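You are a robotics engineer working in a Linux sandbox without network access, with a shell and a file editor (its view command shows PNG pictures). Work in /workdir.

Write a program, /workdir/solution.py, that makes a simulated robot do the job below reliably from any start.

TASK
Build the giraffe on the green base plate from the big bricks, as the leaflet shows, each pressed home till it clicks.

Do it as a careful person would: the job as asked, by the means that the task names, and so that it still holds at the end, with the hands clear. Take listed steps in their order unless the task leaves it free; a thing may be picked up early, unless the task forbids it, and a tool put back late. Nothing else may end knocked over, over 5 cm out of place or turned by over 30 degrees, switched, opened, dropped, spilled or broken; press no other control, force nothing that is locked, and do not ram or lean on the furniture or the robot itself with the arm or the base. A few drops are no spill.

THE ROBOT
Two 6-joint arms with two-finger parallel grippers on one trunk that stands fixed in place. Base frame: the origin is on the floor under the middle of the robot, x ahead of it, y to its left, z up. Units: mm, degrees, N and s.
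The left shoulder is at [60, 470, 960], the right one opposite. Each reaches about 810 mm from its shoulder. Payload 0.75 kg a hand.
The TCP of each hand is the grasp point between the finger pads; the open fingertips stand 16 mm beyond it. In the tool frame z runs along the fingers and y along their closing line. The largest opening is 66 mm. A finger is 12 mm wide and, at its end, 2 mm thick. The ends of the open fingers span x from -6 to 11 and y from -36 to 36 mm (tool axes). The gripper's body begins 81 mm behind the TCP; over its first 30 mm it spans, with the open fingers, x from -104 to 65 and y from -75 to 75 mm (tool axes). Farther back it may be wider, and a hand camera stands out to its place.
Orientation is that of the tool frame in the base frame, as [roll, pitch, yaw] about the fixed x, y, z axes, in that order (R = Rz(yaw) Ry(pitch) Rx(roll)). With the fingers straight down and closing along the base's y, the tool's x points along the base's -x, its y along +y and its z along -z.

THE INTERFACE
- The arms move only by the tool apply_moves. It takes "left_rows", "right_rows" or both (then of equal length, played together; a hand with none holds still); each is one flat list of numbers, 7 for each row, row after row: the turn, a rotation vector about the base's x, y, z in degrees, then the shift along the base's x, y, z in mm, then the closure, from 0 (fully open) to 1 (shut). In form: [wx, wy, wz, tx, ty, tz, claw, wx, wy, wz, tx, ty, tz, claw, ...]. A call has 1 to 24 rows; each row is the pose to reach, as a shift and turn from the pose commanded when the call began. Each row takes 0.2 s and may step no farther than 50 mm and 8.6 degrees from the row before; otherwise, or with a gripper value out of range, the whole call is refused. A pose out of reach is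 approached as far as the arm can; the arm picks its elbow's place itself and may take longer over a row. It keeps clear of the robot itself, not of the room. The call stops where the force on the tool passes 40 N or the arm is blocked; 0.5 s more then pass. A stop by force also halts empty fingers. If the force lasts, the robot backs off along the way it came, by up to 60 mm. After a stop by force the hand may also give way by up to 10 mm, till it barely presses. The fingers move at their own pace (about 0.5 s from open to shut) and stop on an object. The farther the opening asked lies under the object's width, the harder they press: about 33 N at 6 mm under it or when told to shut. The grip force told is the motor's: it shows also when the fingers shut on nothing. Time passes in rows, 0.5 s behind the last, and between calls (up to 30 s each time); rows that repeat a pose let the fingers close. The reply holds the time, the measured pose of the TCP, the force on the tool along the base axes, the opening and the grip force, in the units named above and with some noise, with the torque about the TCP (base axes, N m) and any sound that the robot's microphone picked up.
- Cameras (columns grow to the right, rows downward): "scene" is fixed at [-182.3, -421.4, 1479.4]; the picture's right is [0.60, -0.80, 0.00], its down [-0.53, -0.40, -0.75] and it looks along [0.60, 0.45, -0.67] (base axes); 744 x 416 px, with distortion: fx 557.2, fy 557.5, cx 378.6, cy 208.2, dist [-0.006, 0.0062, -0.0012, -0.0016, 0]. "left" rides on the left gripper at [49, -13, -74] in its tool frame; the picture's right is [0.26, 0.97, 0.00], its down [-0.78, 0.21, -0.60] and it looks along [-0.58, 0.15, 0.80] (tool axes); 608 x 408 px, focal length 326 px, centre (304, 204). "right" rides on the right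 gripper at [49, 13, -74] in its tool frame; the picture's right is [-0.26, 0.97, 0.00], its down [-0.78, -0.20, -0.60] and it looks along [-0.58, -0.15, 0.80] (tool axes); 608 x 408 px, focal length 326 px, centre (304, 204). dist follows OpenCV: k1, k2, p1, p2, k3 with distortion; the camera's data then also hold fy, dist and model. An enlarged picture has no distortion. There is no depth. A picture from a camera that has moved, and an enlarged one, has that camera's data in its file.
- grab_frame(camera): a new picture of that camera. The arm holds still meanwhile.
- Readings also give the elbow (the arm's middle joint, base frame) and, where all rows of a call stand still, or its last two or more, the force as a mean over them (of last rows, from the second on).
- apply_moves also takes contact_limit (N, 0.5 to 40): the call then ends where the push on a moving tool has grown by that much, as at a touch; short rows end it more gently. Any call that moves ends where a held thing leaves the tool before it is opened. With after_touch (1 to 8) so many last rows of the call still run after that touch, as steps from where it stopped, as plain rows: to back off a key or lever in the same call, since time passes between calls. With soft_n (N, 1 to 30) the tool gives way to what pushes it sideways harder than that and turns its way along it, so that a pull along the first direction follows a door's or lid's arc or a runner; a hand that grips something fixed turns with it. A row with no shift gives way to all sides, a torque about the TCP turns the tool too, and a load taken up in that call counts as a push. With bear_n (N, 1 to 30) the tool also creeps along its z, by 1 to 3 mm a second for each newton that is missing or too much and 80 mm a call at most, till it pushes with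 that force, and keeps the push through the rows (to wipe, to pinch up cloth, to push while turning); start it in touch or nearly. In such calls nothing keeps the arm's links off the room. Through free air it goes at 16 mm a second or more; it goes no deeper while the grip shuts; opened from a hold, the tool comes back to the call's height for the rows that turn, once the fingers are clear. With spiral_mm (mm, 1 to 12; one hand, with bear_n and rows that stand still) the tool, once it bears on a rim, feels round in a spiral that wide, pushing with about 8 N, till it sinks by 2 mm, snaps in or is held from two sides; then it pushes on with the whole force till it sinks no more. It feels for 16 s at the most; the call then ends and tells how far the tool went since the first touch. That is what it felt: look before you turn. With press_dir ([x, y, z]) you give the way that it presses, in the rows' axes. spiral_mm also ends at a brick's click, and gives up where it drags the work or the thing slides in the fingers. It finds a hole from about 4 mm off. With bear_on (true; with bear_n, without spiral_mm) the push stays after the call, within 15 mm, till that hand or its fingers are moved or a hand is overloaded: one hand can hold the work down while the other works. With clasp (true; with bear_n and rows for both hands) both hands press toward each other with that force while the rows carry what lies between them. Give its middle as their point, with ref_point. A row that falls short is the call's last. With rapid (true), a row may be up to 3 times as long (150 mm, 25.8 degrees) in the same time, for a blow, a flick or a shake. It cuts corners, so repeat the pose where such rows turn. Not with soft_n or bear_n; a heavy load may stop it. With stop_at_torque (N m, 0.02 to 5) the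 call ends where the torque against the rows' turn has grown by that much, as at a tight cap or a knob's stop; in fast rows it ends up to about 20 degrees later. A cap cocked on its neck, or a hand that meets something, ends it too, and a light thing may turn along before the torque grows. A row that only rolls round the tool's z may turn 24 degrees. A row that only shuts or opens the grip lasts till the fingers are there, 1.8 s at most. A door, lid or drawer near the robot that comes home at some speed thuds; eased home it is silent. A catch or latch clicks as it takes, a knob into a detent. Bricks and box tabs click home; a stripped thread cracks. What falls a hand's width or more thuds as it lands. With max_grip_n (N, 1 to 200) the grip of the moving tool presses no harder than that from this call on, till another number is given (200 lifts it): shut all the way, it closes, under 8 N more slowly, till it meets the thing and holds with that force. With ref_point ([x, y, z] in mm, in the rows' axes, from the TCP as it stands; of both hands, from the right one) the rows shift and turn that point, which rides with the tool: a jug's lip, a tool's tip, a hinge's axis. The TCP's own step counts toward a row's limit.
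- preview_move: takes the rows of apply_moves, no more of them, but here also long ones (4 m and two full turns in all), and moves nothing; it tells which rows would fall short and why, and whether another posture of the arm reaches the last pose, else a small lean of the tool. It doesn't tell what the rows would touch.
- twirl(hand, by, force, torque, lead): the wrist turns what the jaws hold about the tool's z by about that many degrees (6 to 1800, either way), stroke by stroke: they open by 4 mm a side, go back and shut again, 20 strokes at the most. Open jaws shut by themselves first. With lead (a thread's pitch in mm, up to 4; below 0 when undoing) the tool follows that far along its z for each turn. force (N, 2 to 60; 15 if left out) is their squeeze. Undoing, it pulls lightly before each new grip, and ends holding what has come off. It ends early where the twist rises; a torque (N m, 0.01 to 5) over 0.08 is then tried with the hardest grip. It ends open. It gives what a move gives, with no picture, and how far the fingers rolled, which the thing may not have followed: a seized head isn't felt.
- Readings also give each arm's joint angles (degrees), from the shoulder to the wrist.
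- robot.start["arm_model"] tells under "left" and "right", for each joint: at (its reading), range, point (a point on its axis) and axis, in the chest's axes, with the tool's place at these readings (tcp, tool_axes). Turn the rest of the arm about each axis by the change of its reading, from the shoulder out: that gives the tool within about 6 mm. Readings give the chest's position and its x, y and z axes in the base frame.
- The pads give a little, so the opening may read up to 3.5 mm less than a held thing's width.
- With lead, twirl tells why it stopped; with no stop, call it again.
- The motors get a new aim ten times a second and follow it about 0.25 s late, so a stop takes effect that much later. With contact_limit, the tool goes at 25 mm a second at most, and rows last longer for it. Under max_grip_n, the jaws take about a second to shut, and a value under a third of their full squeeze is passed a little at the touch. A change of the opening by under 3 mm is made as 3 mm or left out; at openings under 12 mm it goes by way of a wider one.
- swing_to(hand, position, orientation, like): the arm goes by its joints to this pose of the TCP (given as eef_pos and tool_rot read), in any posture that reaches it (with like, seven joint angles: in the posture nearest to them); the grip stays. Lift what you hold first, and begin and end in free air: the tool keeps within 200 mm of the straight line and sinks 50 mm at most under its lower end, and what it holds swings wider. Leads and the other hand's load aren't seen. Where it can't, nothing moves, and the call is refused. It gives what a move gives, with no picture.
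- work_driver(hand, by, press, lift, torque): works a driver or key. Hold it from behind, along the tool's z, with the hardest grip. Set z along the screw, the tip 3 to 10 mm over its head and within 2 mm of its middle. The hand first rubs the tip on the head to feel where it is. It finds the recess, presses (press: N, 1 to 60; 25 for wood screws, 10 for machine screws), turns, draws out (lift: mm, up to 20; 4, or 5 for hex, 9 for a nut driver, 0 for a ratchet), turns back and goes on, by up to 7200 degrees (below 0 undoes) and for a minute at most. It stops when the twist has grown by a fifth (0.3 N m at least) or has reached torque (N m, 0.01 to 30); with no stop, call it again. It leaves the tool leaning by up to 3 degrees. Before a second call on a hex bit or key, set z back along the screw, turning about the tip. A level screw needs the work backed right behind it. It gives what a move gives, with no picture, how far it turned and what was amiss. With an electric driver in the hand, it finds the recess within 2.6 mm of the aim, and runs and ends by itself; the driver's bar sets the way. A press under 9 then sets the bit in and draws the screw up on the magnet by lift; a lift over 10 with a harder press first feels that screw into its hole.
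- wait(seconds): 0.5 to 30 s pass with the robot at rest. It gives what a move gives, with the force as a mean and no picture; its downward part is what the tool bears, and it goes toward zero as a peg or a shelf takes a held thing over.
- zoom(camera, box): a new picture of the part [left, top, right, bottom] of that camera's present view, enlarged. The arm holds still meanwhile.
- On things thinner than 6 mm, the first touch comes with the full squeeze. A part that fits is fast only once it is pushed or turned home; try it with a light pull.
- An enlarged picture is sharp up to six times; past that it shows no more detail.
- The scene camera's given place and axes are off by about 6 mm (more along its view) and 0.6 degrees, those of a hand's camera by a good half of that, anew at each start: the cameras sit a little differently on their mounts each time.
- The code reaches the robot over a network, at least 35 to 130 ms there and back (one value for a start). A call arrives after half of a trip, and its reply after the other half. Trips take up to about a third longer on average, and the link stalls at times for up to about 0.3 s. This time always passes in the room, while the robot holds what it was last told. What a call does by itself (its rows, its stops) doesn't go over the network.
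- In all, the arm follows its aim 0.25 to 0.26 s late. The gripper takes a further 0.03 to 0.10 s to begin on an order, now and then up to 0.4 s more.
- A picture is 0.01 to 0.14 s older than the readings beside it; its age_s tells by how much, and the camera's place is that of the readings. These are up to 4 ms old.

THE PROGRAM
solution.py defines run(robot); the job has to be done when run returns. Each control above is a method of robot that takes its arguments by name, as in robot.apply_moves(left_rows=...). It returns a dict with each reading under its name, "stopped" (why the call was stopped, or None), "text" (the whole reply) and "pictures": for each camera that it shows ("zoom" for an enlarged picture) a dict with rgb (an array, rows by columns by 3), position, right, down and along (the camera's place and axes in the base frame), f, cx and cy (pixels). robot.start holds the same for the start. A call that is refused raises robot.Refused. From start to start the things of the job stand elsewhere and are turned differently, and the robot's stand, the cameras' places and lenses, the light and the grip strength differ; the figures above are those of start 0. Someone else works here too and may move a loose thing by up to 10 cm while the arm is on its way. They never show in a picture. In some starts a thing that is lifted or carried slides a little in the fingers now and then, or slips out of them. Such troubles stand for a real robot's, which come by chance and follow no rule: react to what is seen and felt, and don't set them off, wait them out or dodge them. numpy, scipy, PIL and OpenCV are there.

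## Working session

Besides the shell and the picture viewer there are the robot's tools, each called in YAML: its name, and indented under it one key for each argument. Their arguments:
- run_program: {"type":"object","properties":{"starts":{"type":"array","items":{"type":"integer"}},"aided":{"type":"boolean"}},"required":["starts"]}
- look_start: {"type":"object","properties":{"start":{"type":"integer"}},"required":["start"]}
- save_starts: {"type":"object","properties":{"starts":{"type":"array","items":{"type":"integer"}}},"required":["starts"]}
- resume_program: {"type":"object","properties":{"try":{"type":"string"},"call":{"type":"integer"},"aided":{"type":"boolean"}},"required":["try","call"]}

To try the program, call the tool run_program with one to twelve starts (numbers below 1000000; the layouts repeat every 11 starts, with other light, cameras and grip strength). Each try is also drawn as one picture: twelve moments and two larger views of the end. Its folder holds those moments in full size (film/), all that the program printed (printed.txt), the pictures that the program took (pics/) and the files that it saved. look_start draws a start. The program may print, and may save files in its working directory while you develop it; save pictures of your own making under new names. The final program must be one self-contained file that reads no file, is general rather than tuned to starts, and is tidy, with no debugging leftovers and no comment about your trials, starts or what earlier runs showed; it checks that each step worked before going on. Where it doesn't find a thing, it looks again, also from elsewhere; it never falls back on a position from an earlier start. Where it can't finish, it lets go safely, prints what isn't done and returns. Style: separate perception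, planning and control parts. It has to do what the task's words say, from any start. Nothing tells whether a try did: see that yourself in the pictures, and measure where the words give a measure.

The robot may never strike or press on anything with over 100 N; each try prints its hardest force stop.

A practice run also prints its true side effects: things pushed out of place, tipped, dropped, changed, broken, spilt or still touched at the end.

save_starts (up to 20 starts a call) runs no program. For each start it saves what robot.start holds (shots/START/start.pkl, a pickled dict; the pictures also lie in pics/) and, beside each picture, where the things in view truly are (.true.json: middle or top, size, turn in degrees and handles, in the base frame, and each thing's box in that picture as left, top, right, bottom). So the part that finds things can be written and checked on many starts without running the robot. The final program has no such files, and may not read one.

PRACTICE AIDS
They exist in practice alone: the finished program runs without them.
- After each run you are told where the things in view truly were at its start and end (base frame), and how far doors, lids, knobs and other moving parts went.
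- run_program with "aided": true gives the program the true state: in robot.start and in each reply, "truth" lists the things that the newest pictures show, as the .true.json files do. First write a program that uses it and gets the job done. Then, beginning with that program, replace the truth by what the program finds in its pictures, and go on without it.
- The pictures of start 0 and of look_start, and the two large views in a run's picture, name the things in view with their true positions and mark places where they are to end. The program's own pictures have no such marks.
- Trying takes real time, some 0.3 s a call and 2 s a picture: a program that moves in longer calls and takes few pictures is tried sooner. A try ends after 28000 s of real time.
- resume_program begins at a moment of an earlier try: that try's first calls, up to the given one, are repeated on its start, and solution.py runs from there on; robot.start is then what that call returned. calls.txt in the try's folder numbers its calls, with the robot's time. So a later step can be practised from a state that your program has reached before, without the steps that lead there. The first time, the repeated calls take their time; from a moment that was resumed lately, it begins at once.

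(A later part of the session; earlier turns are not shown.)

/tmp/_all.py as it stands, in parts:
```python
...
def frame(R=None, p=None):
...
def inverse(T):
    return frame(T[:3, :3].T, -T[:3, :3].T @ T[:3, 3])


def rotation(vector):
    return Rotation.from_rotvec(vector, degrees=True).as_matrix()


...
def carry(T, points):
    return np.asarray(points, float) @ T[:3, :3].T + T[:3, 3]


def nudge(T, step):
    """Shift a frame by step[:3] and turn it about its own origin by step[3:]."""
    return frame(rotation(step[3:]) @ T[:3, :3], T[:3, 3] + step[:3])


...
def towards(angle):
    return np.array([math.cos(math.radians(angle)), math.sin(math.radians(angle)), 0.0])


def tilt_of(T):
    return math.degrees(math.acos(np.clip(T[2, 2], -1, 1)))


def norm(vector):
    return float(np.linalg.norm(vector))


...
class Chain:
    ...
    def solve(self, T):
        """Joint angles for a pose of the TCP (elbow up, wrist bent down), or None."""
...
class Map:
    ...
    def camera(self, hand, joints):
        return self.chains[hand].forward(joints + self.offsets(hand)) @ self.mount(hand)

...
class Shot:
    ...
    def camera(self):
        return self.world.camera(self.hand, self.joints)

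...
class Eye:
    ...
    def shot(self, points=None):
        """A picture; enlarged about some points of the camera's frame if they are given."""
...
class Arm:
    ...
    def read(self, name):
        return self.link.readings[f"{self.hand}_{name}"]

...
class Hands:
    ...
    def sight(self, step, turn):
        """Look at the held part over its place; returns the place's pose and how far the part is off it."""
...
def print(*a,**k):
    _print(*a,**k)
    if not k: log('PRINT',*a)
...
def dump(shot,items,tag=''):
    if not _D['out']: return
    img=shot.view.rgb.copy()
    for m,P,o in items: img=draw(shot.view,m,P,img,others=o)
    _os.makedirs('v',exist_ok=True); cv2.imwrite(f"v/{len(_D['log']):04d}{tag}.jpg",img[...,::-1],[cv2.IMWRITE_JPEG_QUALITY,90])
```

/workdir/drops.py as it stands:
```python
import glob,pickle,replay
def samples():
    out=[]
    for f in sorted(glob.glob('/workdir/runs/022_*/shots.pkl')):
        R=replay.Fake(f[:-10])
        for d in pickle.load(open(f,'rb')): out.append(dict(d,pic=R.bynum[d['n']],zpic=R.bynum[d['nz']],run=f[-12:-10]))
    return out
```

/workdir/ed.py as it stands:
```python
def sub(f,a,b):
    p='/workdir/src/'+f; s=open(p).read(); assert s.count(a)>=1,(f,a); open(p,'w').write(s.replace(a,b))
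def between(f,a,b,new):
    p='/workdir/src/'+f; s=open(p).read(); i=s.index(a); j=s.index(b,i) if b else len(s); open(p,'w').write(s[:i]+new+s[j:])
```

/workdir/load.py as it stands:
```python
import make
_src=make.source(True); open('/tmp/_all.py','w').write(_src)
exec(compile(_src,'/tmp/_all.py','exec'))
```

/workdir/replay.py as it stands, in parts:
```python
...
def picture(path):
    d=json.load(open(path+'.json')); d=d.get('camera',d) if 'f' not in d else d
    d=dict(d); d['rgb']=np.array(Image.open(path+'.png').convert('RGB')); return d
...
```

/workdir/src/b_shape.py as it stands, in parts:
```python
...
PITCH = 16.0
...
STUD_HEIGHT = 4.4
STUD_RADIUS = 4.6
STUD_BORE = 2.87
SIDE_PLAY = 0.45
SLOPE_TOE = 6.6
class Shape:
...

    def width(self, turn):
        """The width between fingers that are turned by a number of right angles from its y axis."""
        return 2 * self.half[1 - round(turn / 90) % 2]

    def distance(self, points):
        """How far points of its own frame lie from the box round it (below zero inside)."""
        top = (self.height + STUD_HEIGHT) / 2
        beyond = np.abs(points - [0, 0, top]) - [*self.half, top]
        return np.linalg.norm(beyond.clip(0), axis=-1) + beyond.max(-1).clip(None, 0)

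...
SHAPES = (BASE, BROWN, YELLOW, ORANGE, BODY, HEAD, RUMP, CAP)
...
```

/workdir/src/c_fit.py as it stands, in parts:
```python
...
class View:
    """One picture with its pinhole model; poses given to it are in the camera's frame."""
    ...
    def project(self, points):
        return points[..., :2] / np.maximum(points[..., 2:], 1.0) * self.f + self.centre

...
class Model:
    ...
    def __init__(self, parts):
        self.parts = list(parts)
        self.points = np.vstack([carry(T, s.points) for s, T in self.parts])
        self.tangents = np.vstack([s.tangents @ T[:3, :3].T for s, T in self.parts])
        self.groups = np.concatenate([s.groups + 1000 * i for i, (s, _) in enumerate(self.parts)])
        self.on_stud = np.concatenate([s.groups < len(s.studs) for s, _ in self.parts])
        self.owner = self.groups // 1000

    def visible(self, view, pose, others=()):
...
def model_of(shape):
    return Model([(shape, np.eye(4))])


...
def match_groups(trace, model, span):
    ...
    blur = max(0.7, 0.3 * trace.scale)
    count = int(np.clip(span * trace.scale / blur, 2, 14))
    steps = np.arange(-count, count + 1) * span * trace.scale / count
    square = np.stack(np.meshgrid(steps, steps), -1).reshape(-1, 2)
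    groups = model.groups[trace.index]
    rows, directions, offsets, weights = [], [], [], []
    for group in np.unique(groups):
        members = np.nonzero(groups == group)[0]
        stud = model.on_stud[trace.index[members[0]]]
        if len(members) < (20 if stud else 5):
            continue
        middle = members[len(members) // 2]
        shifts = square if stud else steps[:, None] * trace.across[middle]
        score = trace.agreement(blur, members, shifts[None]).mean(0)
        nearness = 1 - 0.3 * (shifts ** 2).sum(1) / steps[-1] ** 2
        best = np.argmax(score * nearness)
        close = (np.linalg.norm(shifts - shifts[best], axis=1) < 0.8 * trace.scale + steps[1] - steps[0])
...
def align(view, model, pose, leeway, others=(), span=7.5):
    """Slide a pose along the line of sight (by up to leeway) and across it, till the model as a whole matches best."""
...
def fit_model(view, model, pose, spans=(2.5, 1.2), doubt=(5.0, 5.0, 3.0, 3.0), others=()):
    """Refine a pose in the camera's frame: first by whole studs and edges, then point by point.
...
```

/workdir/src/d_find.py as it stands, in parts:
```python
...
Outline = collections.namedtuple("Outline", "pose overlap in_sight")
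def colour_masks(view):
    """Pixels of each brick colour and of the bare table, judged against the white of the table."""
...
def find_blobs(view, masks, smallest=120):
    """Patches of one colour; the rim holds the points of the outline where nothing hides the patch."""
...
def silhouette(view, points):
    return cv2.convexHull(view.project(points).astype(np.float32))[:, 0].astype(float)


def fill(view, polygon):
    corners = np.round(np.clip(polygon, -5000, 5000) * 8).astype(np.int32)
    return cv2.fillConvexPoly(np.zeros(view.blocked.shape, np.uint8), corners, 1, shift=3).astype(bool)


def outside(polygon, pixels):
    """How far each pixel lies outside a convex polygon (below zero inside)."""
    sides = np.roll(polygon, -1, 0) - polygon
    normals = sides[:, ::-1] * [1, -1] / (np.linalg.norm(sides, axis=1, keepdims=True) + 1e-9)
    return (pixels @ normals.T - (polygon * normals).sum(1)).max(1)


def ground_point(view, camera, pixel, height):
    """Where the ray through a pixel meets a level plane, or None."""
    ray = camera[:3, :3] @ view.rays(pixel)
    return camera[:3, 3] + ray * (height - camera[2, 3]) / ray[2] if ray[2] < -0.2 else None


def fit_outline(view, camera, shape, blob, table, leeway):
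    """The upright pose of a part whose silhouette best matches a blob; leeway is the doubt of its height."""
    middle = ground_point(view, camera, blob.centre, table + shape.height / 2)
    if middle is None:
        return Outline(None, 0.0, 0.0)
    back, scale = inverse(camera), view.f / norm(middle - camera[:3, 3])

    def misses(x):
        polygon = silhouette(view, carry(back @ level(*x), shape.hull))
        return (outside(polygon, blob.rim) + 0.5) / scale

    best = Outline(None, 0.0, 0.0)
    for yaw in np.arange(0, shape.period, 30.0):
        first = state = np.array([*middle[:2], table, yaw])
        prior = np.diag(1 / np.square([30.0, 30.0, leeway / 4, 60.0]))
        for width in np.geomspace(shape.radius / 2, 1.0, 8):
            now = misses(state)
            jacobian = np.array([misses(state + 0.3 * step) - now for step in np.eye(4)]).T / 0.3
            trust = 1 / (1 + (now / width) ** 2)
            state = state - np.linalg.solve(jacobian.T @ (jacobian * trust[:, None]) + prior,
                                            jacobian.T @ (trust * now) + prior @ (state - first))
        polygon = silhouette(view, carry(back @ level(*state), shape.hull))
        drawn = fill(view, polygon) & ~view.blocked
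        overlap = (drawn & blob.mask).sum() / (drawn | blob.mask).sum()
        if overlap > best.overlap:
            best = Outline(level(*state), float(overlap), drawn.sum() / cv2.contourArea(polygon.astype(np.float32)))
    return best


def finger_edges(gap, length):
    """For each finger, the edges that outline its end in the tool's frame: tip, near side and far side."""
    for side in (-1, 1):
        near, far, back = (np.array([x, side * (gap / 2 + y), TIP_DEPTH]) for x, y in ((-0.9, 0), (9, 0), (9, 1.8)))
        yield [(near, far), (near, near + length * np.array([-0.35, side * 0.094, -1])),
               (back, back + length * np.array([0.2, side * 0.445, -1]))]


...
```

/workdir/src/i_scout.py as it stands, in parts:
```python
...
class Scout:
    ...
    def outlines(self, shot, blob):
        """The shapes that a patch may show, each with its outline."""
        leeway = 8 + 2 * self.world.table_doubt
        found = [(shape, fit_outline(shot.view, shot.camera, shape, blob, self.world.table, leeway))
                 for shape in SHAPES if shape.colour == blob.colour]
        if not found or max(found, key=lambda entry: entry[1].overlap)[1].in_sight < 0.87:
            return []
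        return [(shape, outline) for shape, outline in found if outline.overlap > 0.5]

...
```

View /tmp/m.png

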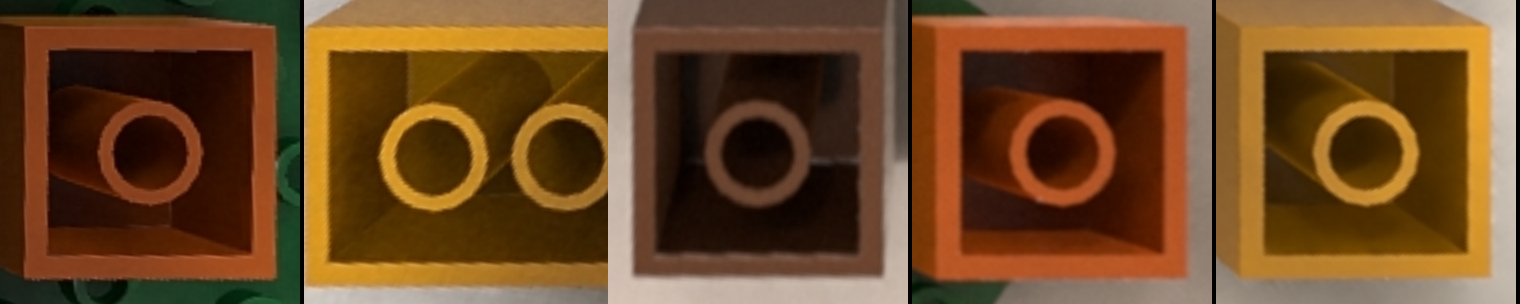

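```bash
cd /workdir && python - <<'E'
from ed import *
between('b_shape.py','SIDE_PLAY = 0.45','    def width(self, turn):','''TUBE_RADII = (4.75, 6.45)
WALL = 2.95
SIDE_PLAY = 0.45
SLOPE_TOE = 6.6


class Shape:
    """A building part: origin in the middle of its foot, x along its length."""

    def __init__(self, name, colour, length, width, height, sloped=False):
        self.name, self.colour, self.height, self.sloped = name, colour, height, sloped
        a, b = (length * PITCH - SIDE_PLAY) / 2, (width * PITCH - SIDE_PLAY) / 2
        self.half = np.array([a, b])
        self.size = np.array([2 * a, 2 * b, height + STUD_HEIGHT])
        self.middle = np.array([0, 0, self.size[2] / 2])
        self.radius = math.hypot(a, b)
        self.period = 360.0 if sloped else 90.0 if length == width else 180.0
        xs, ys = ((np.arange(count) - (count - 1) / 2) * PITCH for count in (length, width))
        self.studs = np.array(list(itertools.product(xs[int(sloped):], ys)))
        profile = [(-a, 0), (a, 0), (a, height)]
        profile += [(0, height), (-a, SLOPE_TOE)] if sloped else [(-a, height)]
        self.corners = np.array([(x, y, z) for x, z in profile for y in (-b, b)], float)
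        planes, edges = [[0, 1, 0, b], [0, -1, 0, b]], []
        for (x0, z0), (x1, z1) in zip(profile, profile[1:] + profile[:1]):
            normal = np.array([z1 - z0, 0, x0 - x1]) / math.hypot(x1 - x0, z1 - z0)
            planes.append([*normal, normal @ [x0, 0, z0]])
            edges += [((x0, -b, z0), (x0, b, z0))] + [((x0, y, z0), (x1, y, z1)) for y in (-b, b)]
        self.planes = np.array(planes)
        top = self.size[2]
        rings = [[(*stud, top, STUD_RADIUS), (*stud, top, STUD_BORE), (*stud, height, STUD_RADIUS)] for stud in self.studs]
        if width == 2:
            rings += [[(x - PITCH / 2, 0, 0, radius) for radius in TUBE_RADII] for x in xs[1:]]
            hollow = [(x * (a - WALL), y * (b - WALL), 0) for x, y in ((1, 1), (-1, 1), (-1, -1), (1, -1))]
            edges += zip(hollow, hollow[1:] + hollow[:1])
        self._sample(rings, edges)
        rim = np.array([towards(angle)[:2] for angle in range(0, 360, 45)]) * STUD_RADIUS
        tops = (self.studs[:, None] + rim[None]).reshape(-1, 2)
        self.hull = np.vstack([self.corners, np.c_[tops, np.full(len(tops), top)]])
        self.foot = np.array([(x, y, 0) for x in np.linspace(-a, a, length + 1) for y in np.linspace(-b, b, width + 1)])

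    def _sample(self, rings, edges):
        """Points along all rims and edges; each stud, tube and piece of edge is one group."""
        points, tangents, groups = [], [], []
        for number, circles in enumerate(rings):
            for (*centre, radius), angle in itertools.product(circles, (np.arange(16) + 0.5) * 22.5):
                points.append(radius * towards(angle) + centre)
                tangents.append(towards(angle + 90))
                groups.append(number)
        number = len(rings)
        for start, end in edges:
            start, end = np.array(start, float), np.array(end, float)
            pieces = max(1, round(norm(end - start) / PITCH))
            count = max(4, round(norm(end - start) / pieces))
            for i in range(pieces * count):
                points.append(start + (i + 0.5) / (pieces * count) * (end - start))
                tangents.append((end - start) / norm(end - start))
                groups.append(number + i // count)
            number += pieces
        self.points, self.tangents, self.groups = np.array(points), np.array(tangents), np.array(groups)
        self.on_ring = self.groups < len(rings)

    def attitudes(self):
        """The different ways for it to lie on a face, as turns from upright."""
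        downs = [normal for normal in self.planes[:, :3]
                 if self.sloped or normal[:2].min() >= 0 and (self.period > 90 or normal[1] == 0)]
        return [Rotation.align_vectors([(0, 0, -1)], [down])[0].as_matrix() for down in downs]

''')
sub('b_shape.py','''        top = (self.height + STUD_HEIGHT) / 2
        beyond = np.abs(points - [0, 0, top]) - [*self.half, top]
''','''        beyond = np.abs(points - self.middle) - self.size / 2
''')
sub('c_fit.py','self.on_stud = np.concatenate([s.groups < len(s.studs) for s, _ in self.parts])\n        self.owner = self.groups // 1000\n','self.on_ring = np.concatenate([s.on_ring for s, _ in self.parts])\n')
sub('c_fit.py','model.on_stud','model.on_ring')
sub('i_scout.py','model.on_stud','model.on_ring')
between('d_find.py','def fit_outline(','def finger_edges','''def outline_at(view, camera, shape, blob, pose):
    """How well a part's silhouette covers a blob, and what share of it is in sight."""
    polygon = silhouette(view, carry(inverse(camera) @ pose, shape.hull))
    drawn = fill(view, polygon) & ~view.blocked
    return Outline(pose, float((drawn & blob.mask).sum() / (drawn | blob.mask).sum()),
                   drawn.sum() / max(1.0, cv2.contourArea(polygon.astype(np.float32))))


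def fit_outline(view, camera, shape, blob, guess, doubts):
    """Shift and turn a guessed pose, in the ways that are in doubt, till the part's silhouette matches a blob."""
    back, scale = inverse(camera), view.f / norm(guess[:3, 3] - camera[:3, 3])
    free = np.eye(6)[np.nonzero(doubts)]
    state, prior = np.zeros(len(free)), np.diag(1 / np.square(free @ doubts))

    def misses(x):
        return (outside(silhouette(view, carry(back @ nudge(guess, x @ free), shape.hull)), blob.rim) + 0.5) / scale

    for width in np.geomspace(shape.radius / 2, 1.0, 8):
        now = misses(state)
        jacobian = np.array([misses(state + 0.3 * step) - now for step in np.eye(len(free))]).T / 0.3
        trust = 1 / (1 + (now / width) ** 2)
        state = state - np.linalg.solve(jacobian.T @ (jacobian * trust[:, None]) + prior,
                                        jacobian.T @ (trust * now) + prior @ state)
    return outline_at(view, camera, shape, blob, nudge(guess, state @ free))


def lying(shape, R, place, height):
    """The pose of a part that is turned so, with its middle over a place and its lowest point at a height."""
    return frame(R, [*(place - R @ shape.middle)[:2], height - (shape.hull @ R[2]).min()])


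def guess_outlines(view, camera, shape, blob, table, attitudes, doubts):
    """The outlines that a part may have in a blob if it lies on the table in one of some attitudes, best first."""
    middle = ground_point(view, camera, blob.centre, table + shape.height / 2)
    if middle is None:
        return []
    guesses = [lying(shape, rotation([0, 0, yaw]) @ R, middle, table) for R in attitudes
               for yaw in np.arange(0, shape.period if abs(R[2, 2]) > 0.99 else 360, 30.0)]
    return sorted((fit_outline(view, camera, shape, blob, guess, doubts) for guess in guesses), key=lambda o: -o.overlap)


''')
between('i_scout.py','        leeway = 8 + 2 * self.world.table_doubt','        if not found or max','''        doubts = (30, 30, 2 + self.world.table_doubt / 2, 0, 0, 60)
        found = [(shape, outline) for shape in SHAPES if shape.colour == blob.colour for outline in
                 guess_outlines(shot.view, shot.camera, shape, blob, self.world.table, [np.eye(3)], doubts)[:1]]
''')
E
cat > t30.py <<'E'
from drops import *
from mont import mont
import time,sys
exec(open('load.py').read())
def views(d):
    v=View(replay.picture(d['pic'])); v.blocked=np.unpackbits(d['blocked']).reshape(v.blocked.shape).astype(bool)
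    z=View(replay.picture(d['zpic'])); z.blocked=np.unpackbits(d['zblocked']).reshape(z.blocked.shape).astype(bool)
    return v,z
S=samples(); res=[]
for i,d in enumerate(S):
    if i%2!=int(sys.argv[1]): continue
    t0=time.time(); v,z=views(d); sh=SHAPES[d['shape']]; cam=d['camera']; t=d['truth']; c=np.array(t['centre'])-[0,0,730-d['table']]
    px=v.project(carry(inverse(cam),c))
    B=[b for b in find_blobs(v,colour_masks(v)) if b.colour==sh.colour and norm(b.centre-px)<25]
    if not B: print(i,'no blob'); continue
    b=max(B,key=lambda b:b.area); cands=[]
    for kind,doubts in enumerate([(30,30,3,0,0,60),(30,30,20,3,3,60)]):
        for rank,o in enumerate(guess_outlines(v,cam,sh,b,d['table'],sh.attitudes(),doubts)):
            if o.overlap<0.5: continue
            g=align(z,model_of(sh),inverse(cam)@o.pose,10.)
            f=fit_model(z,model_of(sh),g,(3.5,2,1.2),(6,6,10,10))
            if f.pose is None: continue
            P=cam@f.pose; o2=outline_at(v,cam,sh,b,P)
            cands.append(dict(kind=kind,rank=rank,ov0=o.overlap,ov=o2.overlap,sight=o2.in_sight,score=f.score,count=f.count,P=P,low=carry(P,sh.hull)[:,2].min()-d['table'],tilt=tilt_of(P),err=norm(carry(P,sh.middle)-c)))
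    res.append((i,cands,time.time()-t0))
pickle.dump(res,open('/tmp/c%s.pkl'%sys.argv[1],'wb'))
E
(OMP_NUM_THREADS=1 python t30.py 0 & OMP_NUM_THREADS=1 python t30.py 1; wait); cat > t31.py <<'E'
from drops import *
import numpy as np
S=samples()
for i,C,t in sorted(pickle.load(open('/tmp/c0.pkl','rb'))+pickle.load(open('/tmp/c1.pkl','rb')),key=lambda r:r[0]):
    d=S[i]; tt=d['truth']['tilt']
    if not C: print(i,'none'); continue
    m=lambda c:c['score']+0.5*c['ov']-0.02*max(0,-c['low']-3)
    b=max(C,key=m); ok=lambda c:abs(c['tilt']-tt)<8 and c['err']<10
    good=[c for c in C if ok(c)]; bad=[c for c in C if abs(c['tilt']-b['tilt'])>15]
    f=lambda c:'m%.2f s%.2f ov%.2f v%.2f t%3d low%5.1f'%(m(c),c['score'],c['ov'],c['sight'],c['tilt'],c['low'])
    hits=[(c['kind'],c['rank']) for c in C if m(c)>m(b)-0.02]
    print(i,d['shape'],tt,'OK ' if ok(b) else 'BAD',f(b),'| 2nd %.2f'%max([m(c) for c in bad],default=0),'|',f(max(good,key=m)) if good and not ok(b) else '',[min([r for k,r in hits if k==kk],default=-1) for kk in (0,1)],'%.0fs'%t)
E
python t31.py
```

```text
2 no blob
4 no blob
8 no blob
10 no blob
22 no blob
28 no blob
30 no blob
32 no blob
34 no blob
13 no blob
27 no blob
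31 no blob
33 no blob
35 no blob
0 6 1 OK  m1.32 s0.86 ov0.91 v1.02 t  0 low 10.6 | 2nd 1.06 |  [0, 0] 7s
1 4 167 OK  m1.43 s0.96 ov0.94 v0.99 t166 low  0.8 | 2nd 1.25 |  [3, -1] 6s
3 1 0 OK  m1.31 s0.89 ov0.85 v1.06 t  0 low -2.3 | 2nd 1.02 |  [0, 5] 1s
5 2 90 OK  m0.95 s0.57 ov0.76 v1.06 t 91 low -3.4 | 2nd 0.33 |  [4, -1] 2s
6 3 180 OK  m1.35 s0.94 ov0.82 v1.05 t179 low  9.4 | 2nd 1.03 |  [0, 1] 2s
7 3 180 OK  m1.40 s0.93 ov0.92 v1.03 t179 low 10.1 | 2nd 1.07 |  [3, 3] 2s
9 5 140 BAD m1.04 s0.70 ov0.68 v0.93 t175 low -2.7 | 2nd 1.00 |  [7, -1] 4s
11 2 90 OK  m1.34 s0.89 ov0.91 v0.56 t 90 low -1.5 | 2nd 0.98 |  [0, 0] 2s
12 1 90 OK  m1.18 s0.77 ov0.81 v1.04 t 89 low -0.6 | 2nd 0.76 |  [0, 0] 2s
14 3 180 OK  m1.36 s0.94 ov0.84 v1.06 t179 low -2.2 | 2nd 1.01 |  [3, 1] 2s
15 7 153 BAD m0.94 s0.62 ov0.63 v0.21 t 11 low  7.8 | 2nd 0.91 |  [-1, 6] 1s
16 7 153 BAD m0.91 s0.53 ov0.77 v0.65 t 94 low 31.0 | 2nd 0.80 |  [-1, 0] 2s
17 3 90 OK  m1.28 s0.87 ov0.82 v1.05 t 89 low -0.5 | 2nd 0.27 |  [0, 0] 2s
18 3 90 OK  m1.30 s0.88 ov0.84 v1.05 t 90 low -1.3 | 2nd 0.70 |  [0, 0] 2s
19 1 9 OK  m1.18 s0.82 ov0.71 v1.04 t  8 low -0.3 | 2nd 0.93 |  [8, -1] 2s
20 3 0 OK  m1.32 s0.91 ov0.83 v1.04 t  0 low -0.1 | 2nd 1.07 |  [0, 4] 2s
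21 3 0 OK  m1.34 s0.91 ov0.85 v1.04 t  0 low -0.1 | 2nd 1.09 |  [0, 3] 2s
23 4 0 OK  m1.34 s0.90 ov0.88 v1.01 t  0 low -1.4 | 2nd 0.98 |  [0, 0] 3s
24 4 0 OK  m1.34 s0.89 ov0.89 v0.73 t  0 low -1.1 | 2nd 1.31 |  [0, 1] 3s
25 2 90 OK  m1.06 s0.69 ov0.74 v1.04 t 89 low  0.0 | 2nd 0.49 |  [0, 0] 2s
26 2 90 OK  m1.21 s0.84 ov0.73 v1.04 t 89 low -1.8 | 2nd 0.39 |  [1, 1] 2s
29 1 0 OK  m1.25 s0.87 ov0.76 v1.04 t  0 low -0.3 | 2nd 0.97 |  [8, -1] 2s
36 3 0 OK  m1.32 s0.88 ov0.88 v1.04 t  0 low  9.6 | 2nd 1.04 |  [0, 3] 2s
37 6 90 OK  m1.24 s0.88 ov0.71 v1.05 t 90 low -0.8 | 2nd 0.58 |  [0, -1] 7s
38 3 153 OK  m1.35 s0.90 ov0.90 v1.04 t152 low -0.9 | 2nd 0.75 |  [-1, 0] 2s
39 3 0 OK  m1.30 s0.84 ov0.92 v1.05 t  0 low 11.7 | 2nd 1.05 |  [0, 1] 2s
40 3 0 OK  m1.27 s0.79 ov0.94 v1.03 t  0 low 11.4 | 2nd 1.06 |  [0, 1] 2s
41 1 90 OK  m1.22 s0.82 ov0.81 v1.05 t 89 low -1.4 | 2nd 0.78 |  [0, 0] 2s
42 4 180 OK  m1.40 s0.94 ov0.92 v0.92 t179 low  0.3 | 2nd 1.31 |  [3, 0] 6s
43 4 180 OK  m1.34 s0.94 ov0.80 v1.02 t179 low -0.1 | 2nd 0.91 |  [10, 12] 4s
44 1 180 OK  m1.14 s0.88 ov0.51 v1.04 t179 low -1.0 | 2nd 0.68 |  [3, -1] 1s
45 6 90 OK  m1.13 s0.77 ov0.72 v0.54 t 90 low -0.3 | 2nd 0.89 |  [11, -1] 7s
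46 7 0 BAD m0.99 s0.57 ov0.85 v1.04 t  6 low -2.7 | 2nd 0.83 |  [0, 1] 2s
47 7 0 OK  m1.22 s0.80 ov0.85 v1.04 t  0 low 10.4 | 2nd 0.95 |  [0, 0] 2s
48 4 90 OK  m1.11 s0.76 ov0.72 v1.04 t 90 low -0.8 | 2nd 0.88 |  [0, 9] 5s
49 4 90 OK  m1.22 s0.78 ov0.87 v1.03 t 90 low -0.9 | 2nd 0.41 |  [0, 0] 6s
50 7 0 OK  m1.18 s0.78 ov0.79 v1.05 t  1 low  9.2 | 2nd 0.96 |  [0, 0] 2s
51 7 0 OK  m1.27 s0.84 ov0.85 v1.04 t  0 low 11.0 | 2nd 0.93 |  [0, 0] 2s
52 2 180 OK  m1.34 s0.94 ov0.80 v1.05 t179 low -1.2 | 2nd 0.82 |  [2, 2] 2s
53 5 90 BAD m1.16 s0.74 ov0.86 v1.04 t114 low 24.3 | 2nd 1.15 | m1.15 s0.75 ov0.81 v1.05 t 90 low  0.4 [0, 0] 4s
54 2 35 BAD m0.93 s0.49 ov0.88 v1.05 t 98 low  7.6 | 2nd 0.89 |  [0, 0] 2s
55 2 35 BAD m0.92 s0.48 ov0.89 v1.03 t163 low 12.7 | 2nd 0.91 |  [0, 6] 2s
56 1 180 OK  m1.17 s0.86 ov0.63 v1.06 t179 low -2.6 | 2nd 0.86 |  [2, -1] 2s
57 1 180 OK  m1.12 s0.88 ov0.49 v1.05 t179 low -1.9 | 2nd 0.77 |  [0, -1] 1s
58 1 180 OK  m1.33 s0.92 ov0.83 v1.05 t178 low -1.0 | 2nd 0.99 |  [3, 0] 2s
59 3 180 OK  m1.40 s0.95 ov0.90 v1.04 t179 low  9.9 | 2nd 1.06 |  [2, 2] 2s
60 3 180 OK  m1.38 s0.92 ov0.91 v1.04 t179 low 10.0 | 2nd 1.02 |  [2, 0] 2s
61 6 140 OK  m1.34 s0.89 ov0.90 v0.82 t139 low -3.0 | 2nd 0.93 |  [2, 0] 7s
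```

```bash
cd /workdir && wc -l src/*.py && cat src/_head.py src/a_geom.py src/b_shape.py
```

```text
   12 src/_head.py
   70 src/a_geom.py
  126 src/b_shape.py
  209 src/c_fit.py
  155 src/d_find.py
   85 src/f_kin.py
   91 src/g_map.py
  123 src/h_eye.py
  190 src/i_scout.py
  267 src/j_plan.py
  156 src/k_arm.py
  259 src/m_work.py
  211 src/n_job.py
 1954 total
"""Build the giraffe of the leaflet from big bricks on the green base plate."""
import collections
import functools
import itertools
import math

import cv2
import numpy as np
from scipy.optimize import least_squares, minimize
from scipy.spatial.transform import Rotation


# ---------------------------------------------------------------- geometry

def frame(R=None, p=None):
    T = np.eye(4)
    if R is not None:
        T[:3, :3] = R
    if p is not None:
        T[:3, 3] = p
    return T


def inverse(T):
    return frame(T[:3, :3].T, -T[:3, :3].T @ T[:3, 3])


def rotation(vector):
    return Rotation.from_rotvec(vector, degrees=True).as_matrix()


def rotvec(R):
    return Rotation.from_matrix(R).as_rotvec(degrees=True)


def level(x, y, z, yaw=0.0):
    """An upright frame at a place, turned about the vertical."""
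    return frame(rotation([0, 0, yaw]), [x, y, z])


def carry(T, points):
    return np.asarray(points, float) @ T[:3, :3].T + T[:3, 3]


def nudge(T, step):
    """Shift a frame by step[:3] and turn it about its own origin by step[3:]."""
    return frame(rotation(step[3:]) @ T[:3, :3], T[:3, 3] + step[:3])


def raised(T, height):
    return frame(T[:3, :3], T[:3, 3] + [0, 0, height])


def pointing_down(yaw, lean=0.0):
    """The tool's turn for fingers that point down, leaning toward the heading yaw, which its camera also faces."""
    return frame(rotation([0, 0, yaw]) @ rotation([0, 180 - lean, 0]))


def difference(A, B):
    """The step that takes frame B to frame A."""
    return np.concatenate([A[:3, 3] - B[:3, 3], rotvec(A[:3, :3] @ B[:3, :3].T)])


def wrap(angle, period=360.0):
    return (angle + period / 2) % period - period / 2


def heading(vector):
    return math.degrees(math.atan2(vector[1], vector[0]))


def towards(angle):
    return np.array([math.cos(math.radians(angle)), math.sin(math.radians(angle)), 0.0])


def tilt_of(T):
    return math.degrees(math.acos(np.clip(T[2, 2], -1, 1)))


def norm(vector):
    return float(np.linalg.norm(vector))

# ---------------------------------------------------------------- the parts

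PITCH = 16.0
BRICK_HEIGHT = 19.2
PLATE_HEIGHT = 6.4
STUD_HEIGHT = 4.4
STUD_RADIUS = 4.6
STUD_BORE = 2.87
TUBE_RADII = (4.75, 6.45)
WALL = 2.95
SIDE_PLAY = 0.45
SLOPE_TOE = 6.6


class Shape:
    """A building part: origin in the middle of its foot, x along its length."""

    def __init__(self, name, colour, length, width, height, sloped=False):
        self.name, self.colour, self.height, self.sloped = name, colour, height, sloped
        a, b = (length * PITCH - SIDE_PLAY) / 2, (width * PITCH - SIDE_PLAY) / 2
        self.half = np.array([a, b])
        self.size = np.array([2 * a, 2 * b, height + STUD_HEIGHT])
        self.middle = np.array([0, 0, self.size[2] / 2])
        self.radius = math.hypot(a, b)
        self.period = 360.0 if sloped else 90.0 if length == width else 180.0
        xs, ys = ((np.arange(count) - (count - 1) / 2) * PITCH for count in (length, width))
        self.studs = np.array(list(itertools.product(xs[int(sloped):], ys)))
        profile = [(-a, 0), (a, 0), (a, height)]
        profile += [(0, height), (-a, SLOPE_TOE)] if sloped else [(-a, height)]
        self.corners = np.array([(x, y, z) for x, z in profile for y in (-b, b)], float)
        planes, edges = [[0, 1, 0, b], [0, -1, 0, b]], []
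        for (x0, z0), (x1, z1) in zip(profile, profile[1:] + profile[:1]):
            normal = np.array([z1 - z0, 0, x0 - x1]) / math.hypot(x1 - x0, z1 - z0)
            planes.append([*normal, normal @ [x0, 0, z0]])
            edges += [((x0, -b, z0), (x0, b, z0))] + [((x0, y, z0), (x1, y, z1)) for y in (-b, b)]
        self.planes = np.array(planes)
        top = self.size[2]
        rings = [[(*stud, top, STUD_RADIUS), (*stud, top, STUD_BORE), (*stud, height, STUD_RADIUS)] for stud in self.studs]
        if width == 2:
            rings += [[(x - PITCH / 2, 0, 0, radius) for radius in TUBE_RADII] for x in xs[1:]]
            hollow = [(x * (a - WALL), y * (b - WALL), 0) for x, y in ((1, 1), (-1, 1), (-1, -1), (1, -1))]
            edges += zip(hollow, hollow[1:] + hollow[:1])
        self._sample(rings, edges)
        rim = np.array([towards(angle)[:2] for angle in range(0, 360, 45)]) * STUD_RADIUS
        tops = (self.studs[:, None] + rim[None]).reshape(-1, 2)
        self.hull = np.vstack([self.corners, np.c_[tops, np.full(len(tops), top)]])
        self.foot = np.array([(x, y, 0) for x in np.linspace(-a, a, length + 1) for y in np.linspace(-b, b, width + 1)])

    def _sample(self, rings, edges):
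        """Points along all rims and edges; each stud, tube and piece of edge is one group."""
        points, tangents, groups = [], [], []
        for number, circles in enumerate(rings):
            for (*centre, radius), angle in itertools.product(circles, (np.arange(16) + 0.5) * 22.5):
                points.append(radius * towards(angle) + centre)
                tangents.append(towards(angle + 90))
                groups.append(number)
        number = len(rings)
        for start, end in edges:
            start, end = np.array(start, float), np.array(end, float)
            pieces = max(1, round(norm(end - start) / PITCH))
            count = max(4, round(norm(end - start) / pieces))
            for i in range(pieces * count):
                points.append(start + (i + 0.5) / (pieces * count) * (end - start))
                tangents.append((end - start) / norm(end - start))
                groups.append(number + i // count)
            number += pieces
        self.points, self.tangents, self.groups = np.array(points), np.array(tangents), np.array(groups)
        self.on_ring = self.groups < len(rings)

    def attitudes(self):
        """The different ways for it to lie on a face, as turns from upright."""
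        downs = [normal for normal in self.planes[:, :3]
                 if self.sloped or normal[:2].min() >= 0 and (self.period > 90 or normal[1] == 0)]
        return [Rotation.align_vectors([(0, 0, -1)], [down])[0].as_matrix() for down in downs]

    def width(self, turn):
        """The width between fingers that are turned by a number of right angles from its y axis."""
        return 2 * self.half[1 - round(turn / 90) % 2]

    def distance(self, points):
        """How far points of its own frame lie from the box round it (below zero inside)."""
        beyond = np.abs(points - self.middle) - self.size / 2
        return np.linalg.norm(beyond.clip(0), axis=-1) + beyond.max(-1).clip(None, 0)

    def hides(self, points, eye, margin=-0.04, studs=True):
        """Which points (own frame) lie behind this part as seen from the eye."""
        rays = eye - points
        room = self.planes[:, 3] + margin - points @ self.planes[:, :3].T
        rate = rays @ self.planes[:, :3].T
        reach = room / np.where(np.abs(rate) < 1e-9, 1e-9, rate)
        hidden = np.where(rate < 0, reach, 0).max(1).clip(0) < np.where(rate >= 0, reach, 1).min(1).clip(None, 1)
        if studs:
            rise = np.where(np.abs(rays[:, 2]) < 1e-9, 1e-9, rays[:, 2])
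            ends = (np.array([[self.height], [self.height + STUD_HEIGHT + margin]]) - points[:, 2]) / rise
            low, high = ends.min(0).clip(0), ends.max(0)
            open_ = np.nonzero((high > low) & ~hidden)[0]
            if len(open_):
                offset, ray = self.studs[None] - points[open_, None, :2], rays[open_, None, :2]
                along = ((offset * ray).sum(2) / ((ray * ray).sum(2) + 1e-12)).clip(low[open_, None], high[open_, None])
                miss = ((offset - along[..., None] * ray) ** 2).sum(2)
                hidden[open_] = (miss < (STUD_RADIUS + margin) ** 2).any(1)
        return hidden


BASE = Shape("green base plate", "green", 8, 6, PLATE_HEIGHT)
BROWN = Shape("brown 2x2 brick", "brown", 2, 2, BRICK_HEIGHT)
YELLOW = Shape("yellow 2x2 brick", "yellow", 2, 2, BRICK_HEIGHT)
ORANGE = Shape("orange 2x2 brick", "orange", 2, 2, BRICK_HEIGHT)
BODY = Shape("yellow 2x6 brick", "yellow", 6, 2, BRICK_HEIGHT)
HEAD = Shape("yellow 2x3 brick", "yellow", 3, 2, BRICK_HEIGHT)
RUMP = Shape("orange sloped brick", "orange", 2, 2, BRICK_HEIGHT, sloped=True)
CAP = Shape("brown 2x2 plate", "brown", 2, 2, PLATE_HEIGHT)
SHAPES = (BASE, BROWN, YELLOW, ORANGE, BODY, HEAD, RUMP, CAP)

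Step = collections.namedtuple("Step", "shape slot spots")


def step_at(shape, x, layer, spots=(0,)):
    """A part's place on the base plate, and the spots of its top over what carries it."""
    return Step(shape, level(x, 0, PLATE_HEIGHT + layer * BRICK_HEIGHT), [(spot, 0, shape.height) for spot in spots])


LEAFLET = (step_at(BROWN, -32, 0), step_at(BROWN, 32, 0), step_at(YELLOW, -32, 1), step_at(YELLOW, 32, 1),
           step_at(BODY, 0, 2, (-32, 32)), step_at(RUMP, -32, 3, (6,)), step_at(ORANGE, 32, 3), step_at(YELLOW, 32, 4),
           step_at(ORANGE, 32, 5), step_at(HEAD, 40, 6, (-8,)), step_at(CAP, 32, 7))
```

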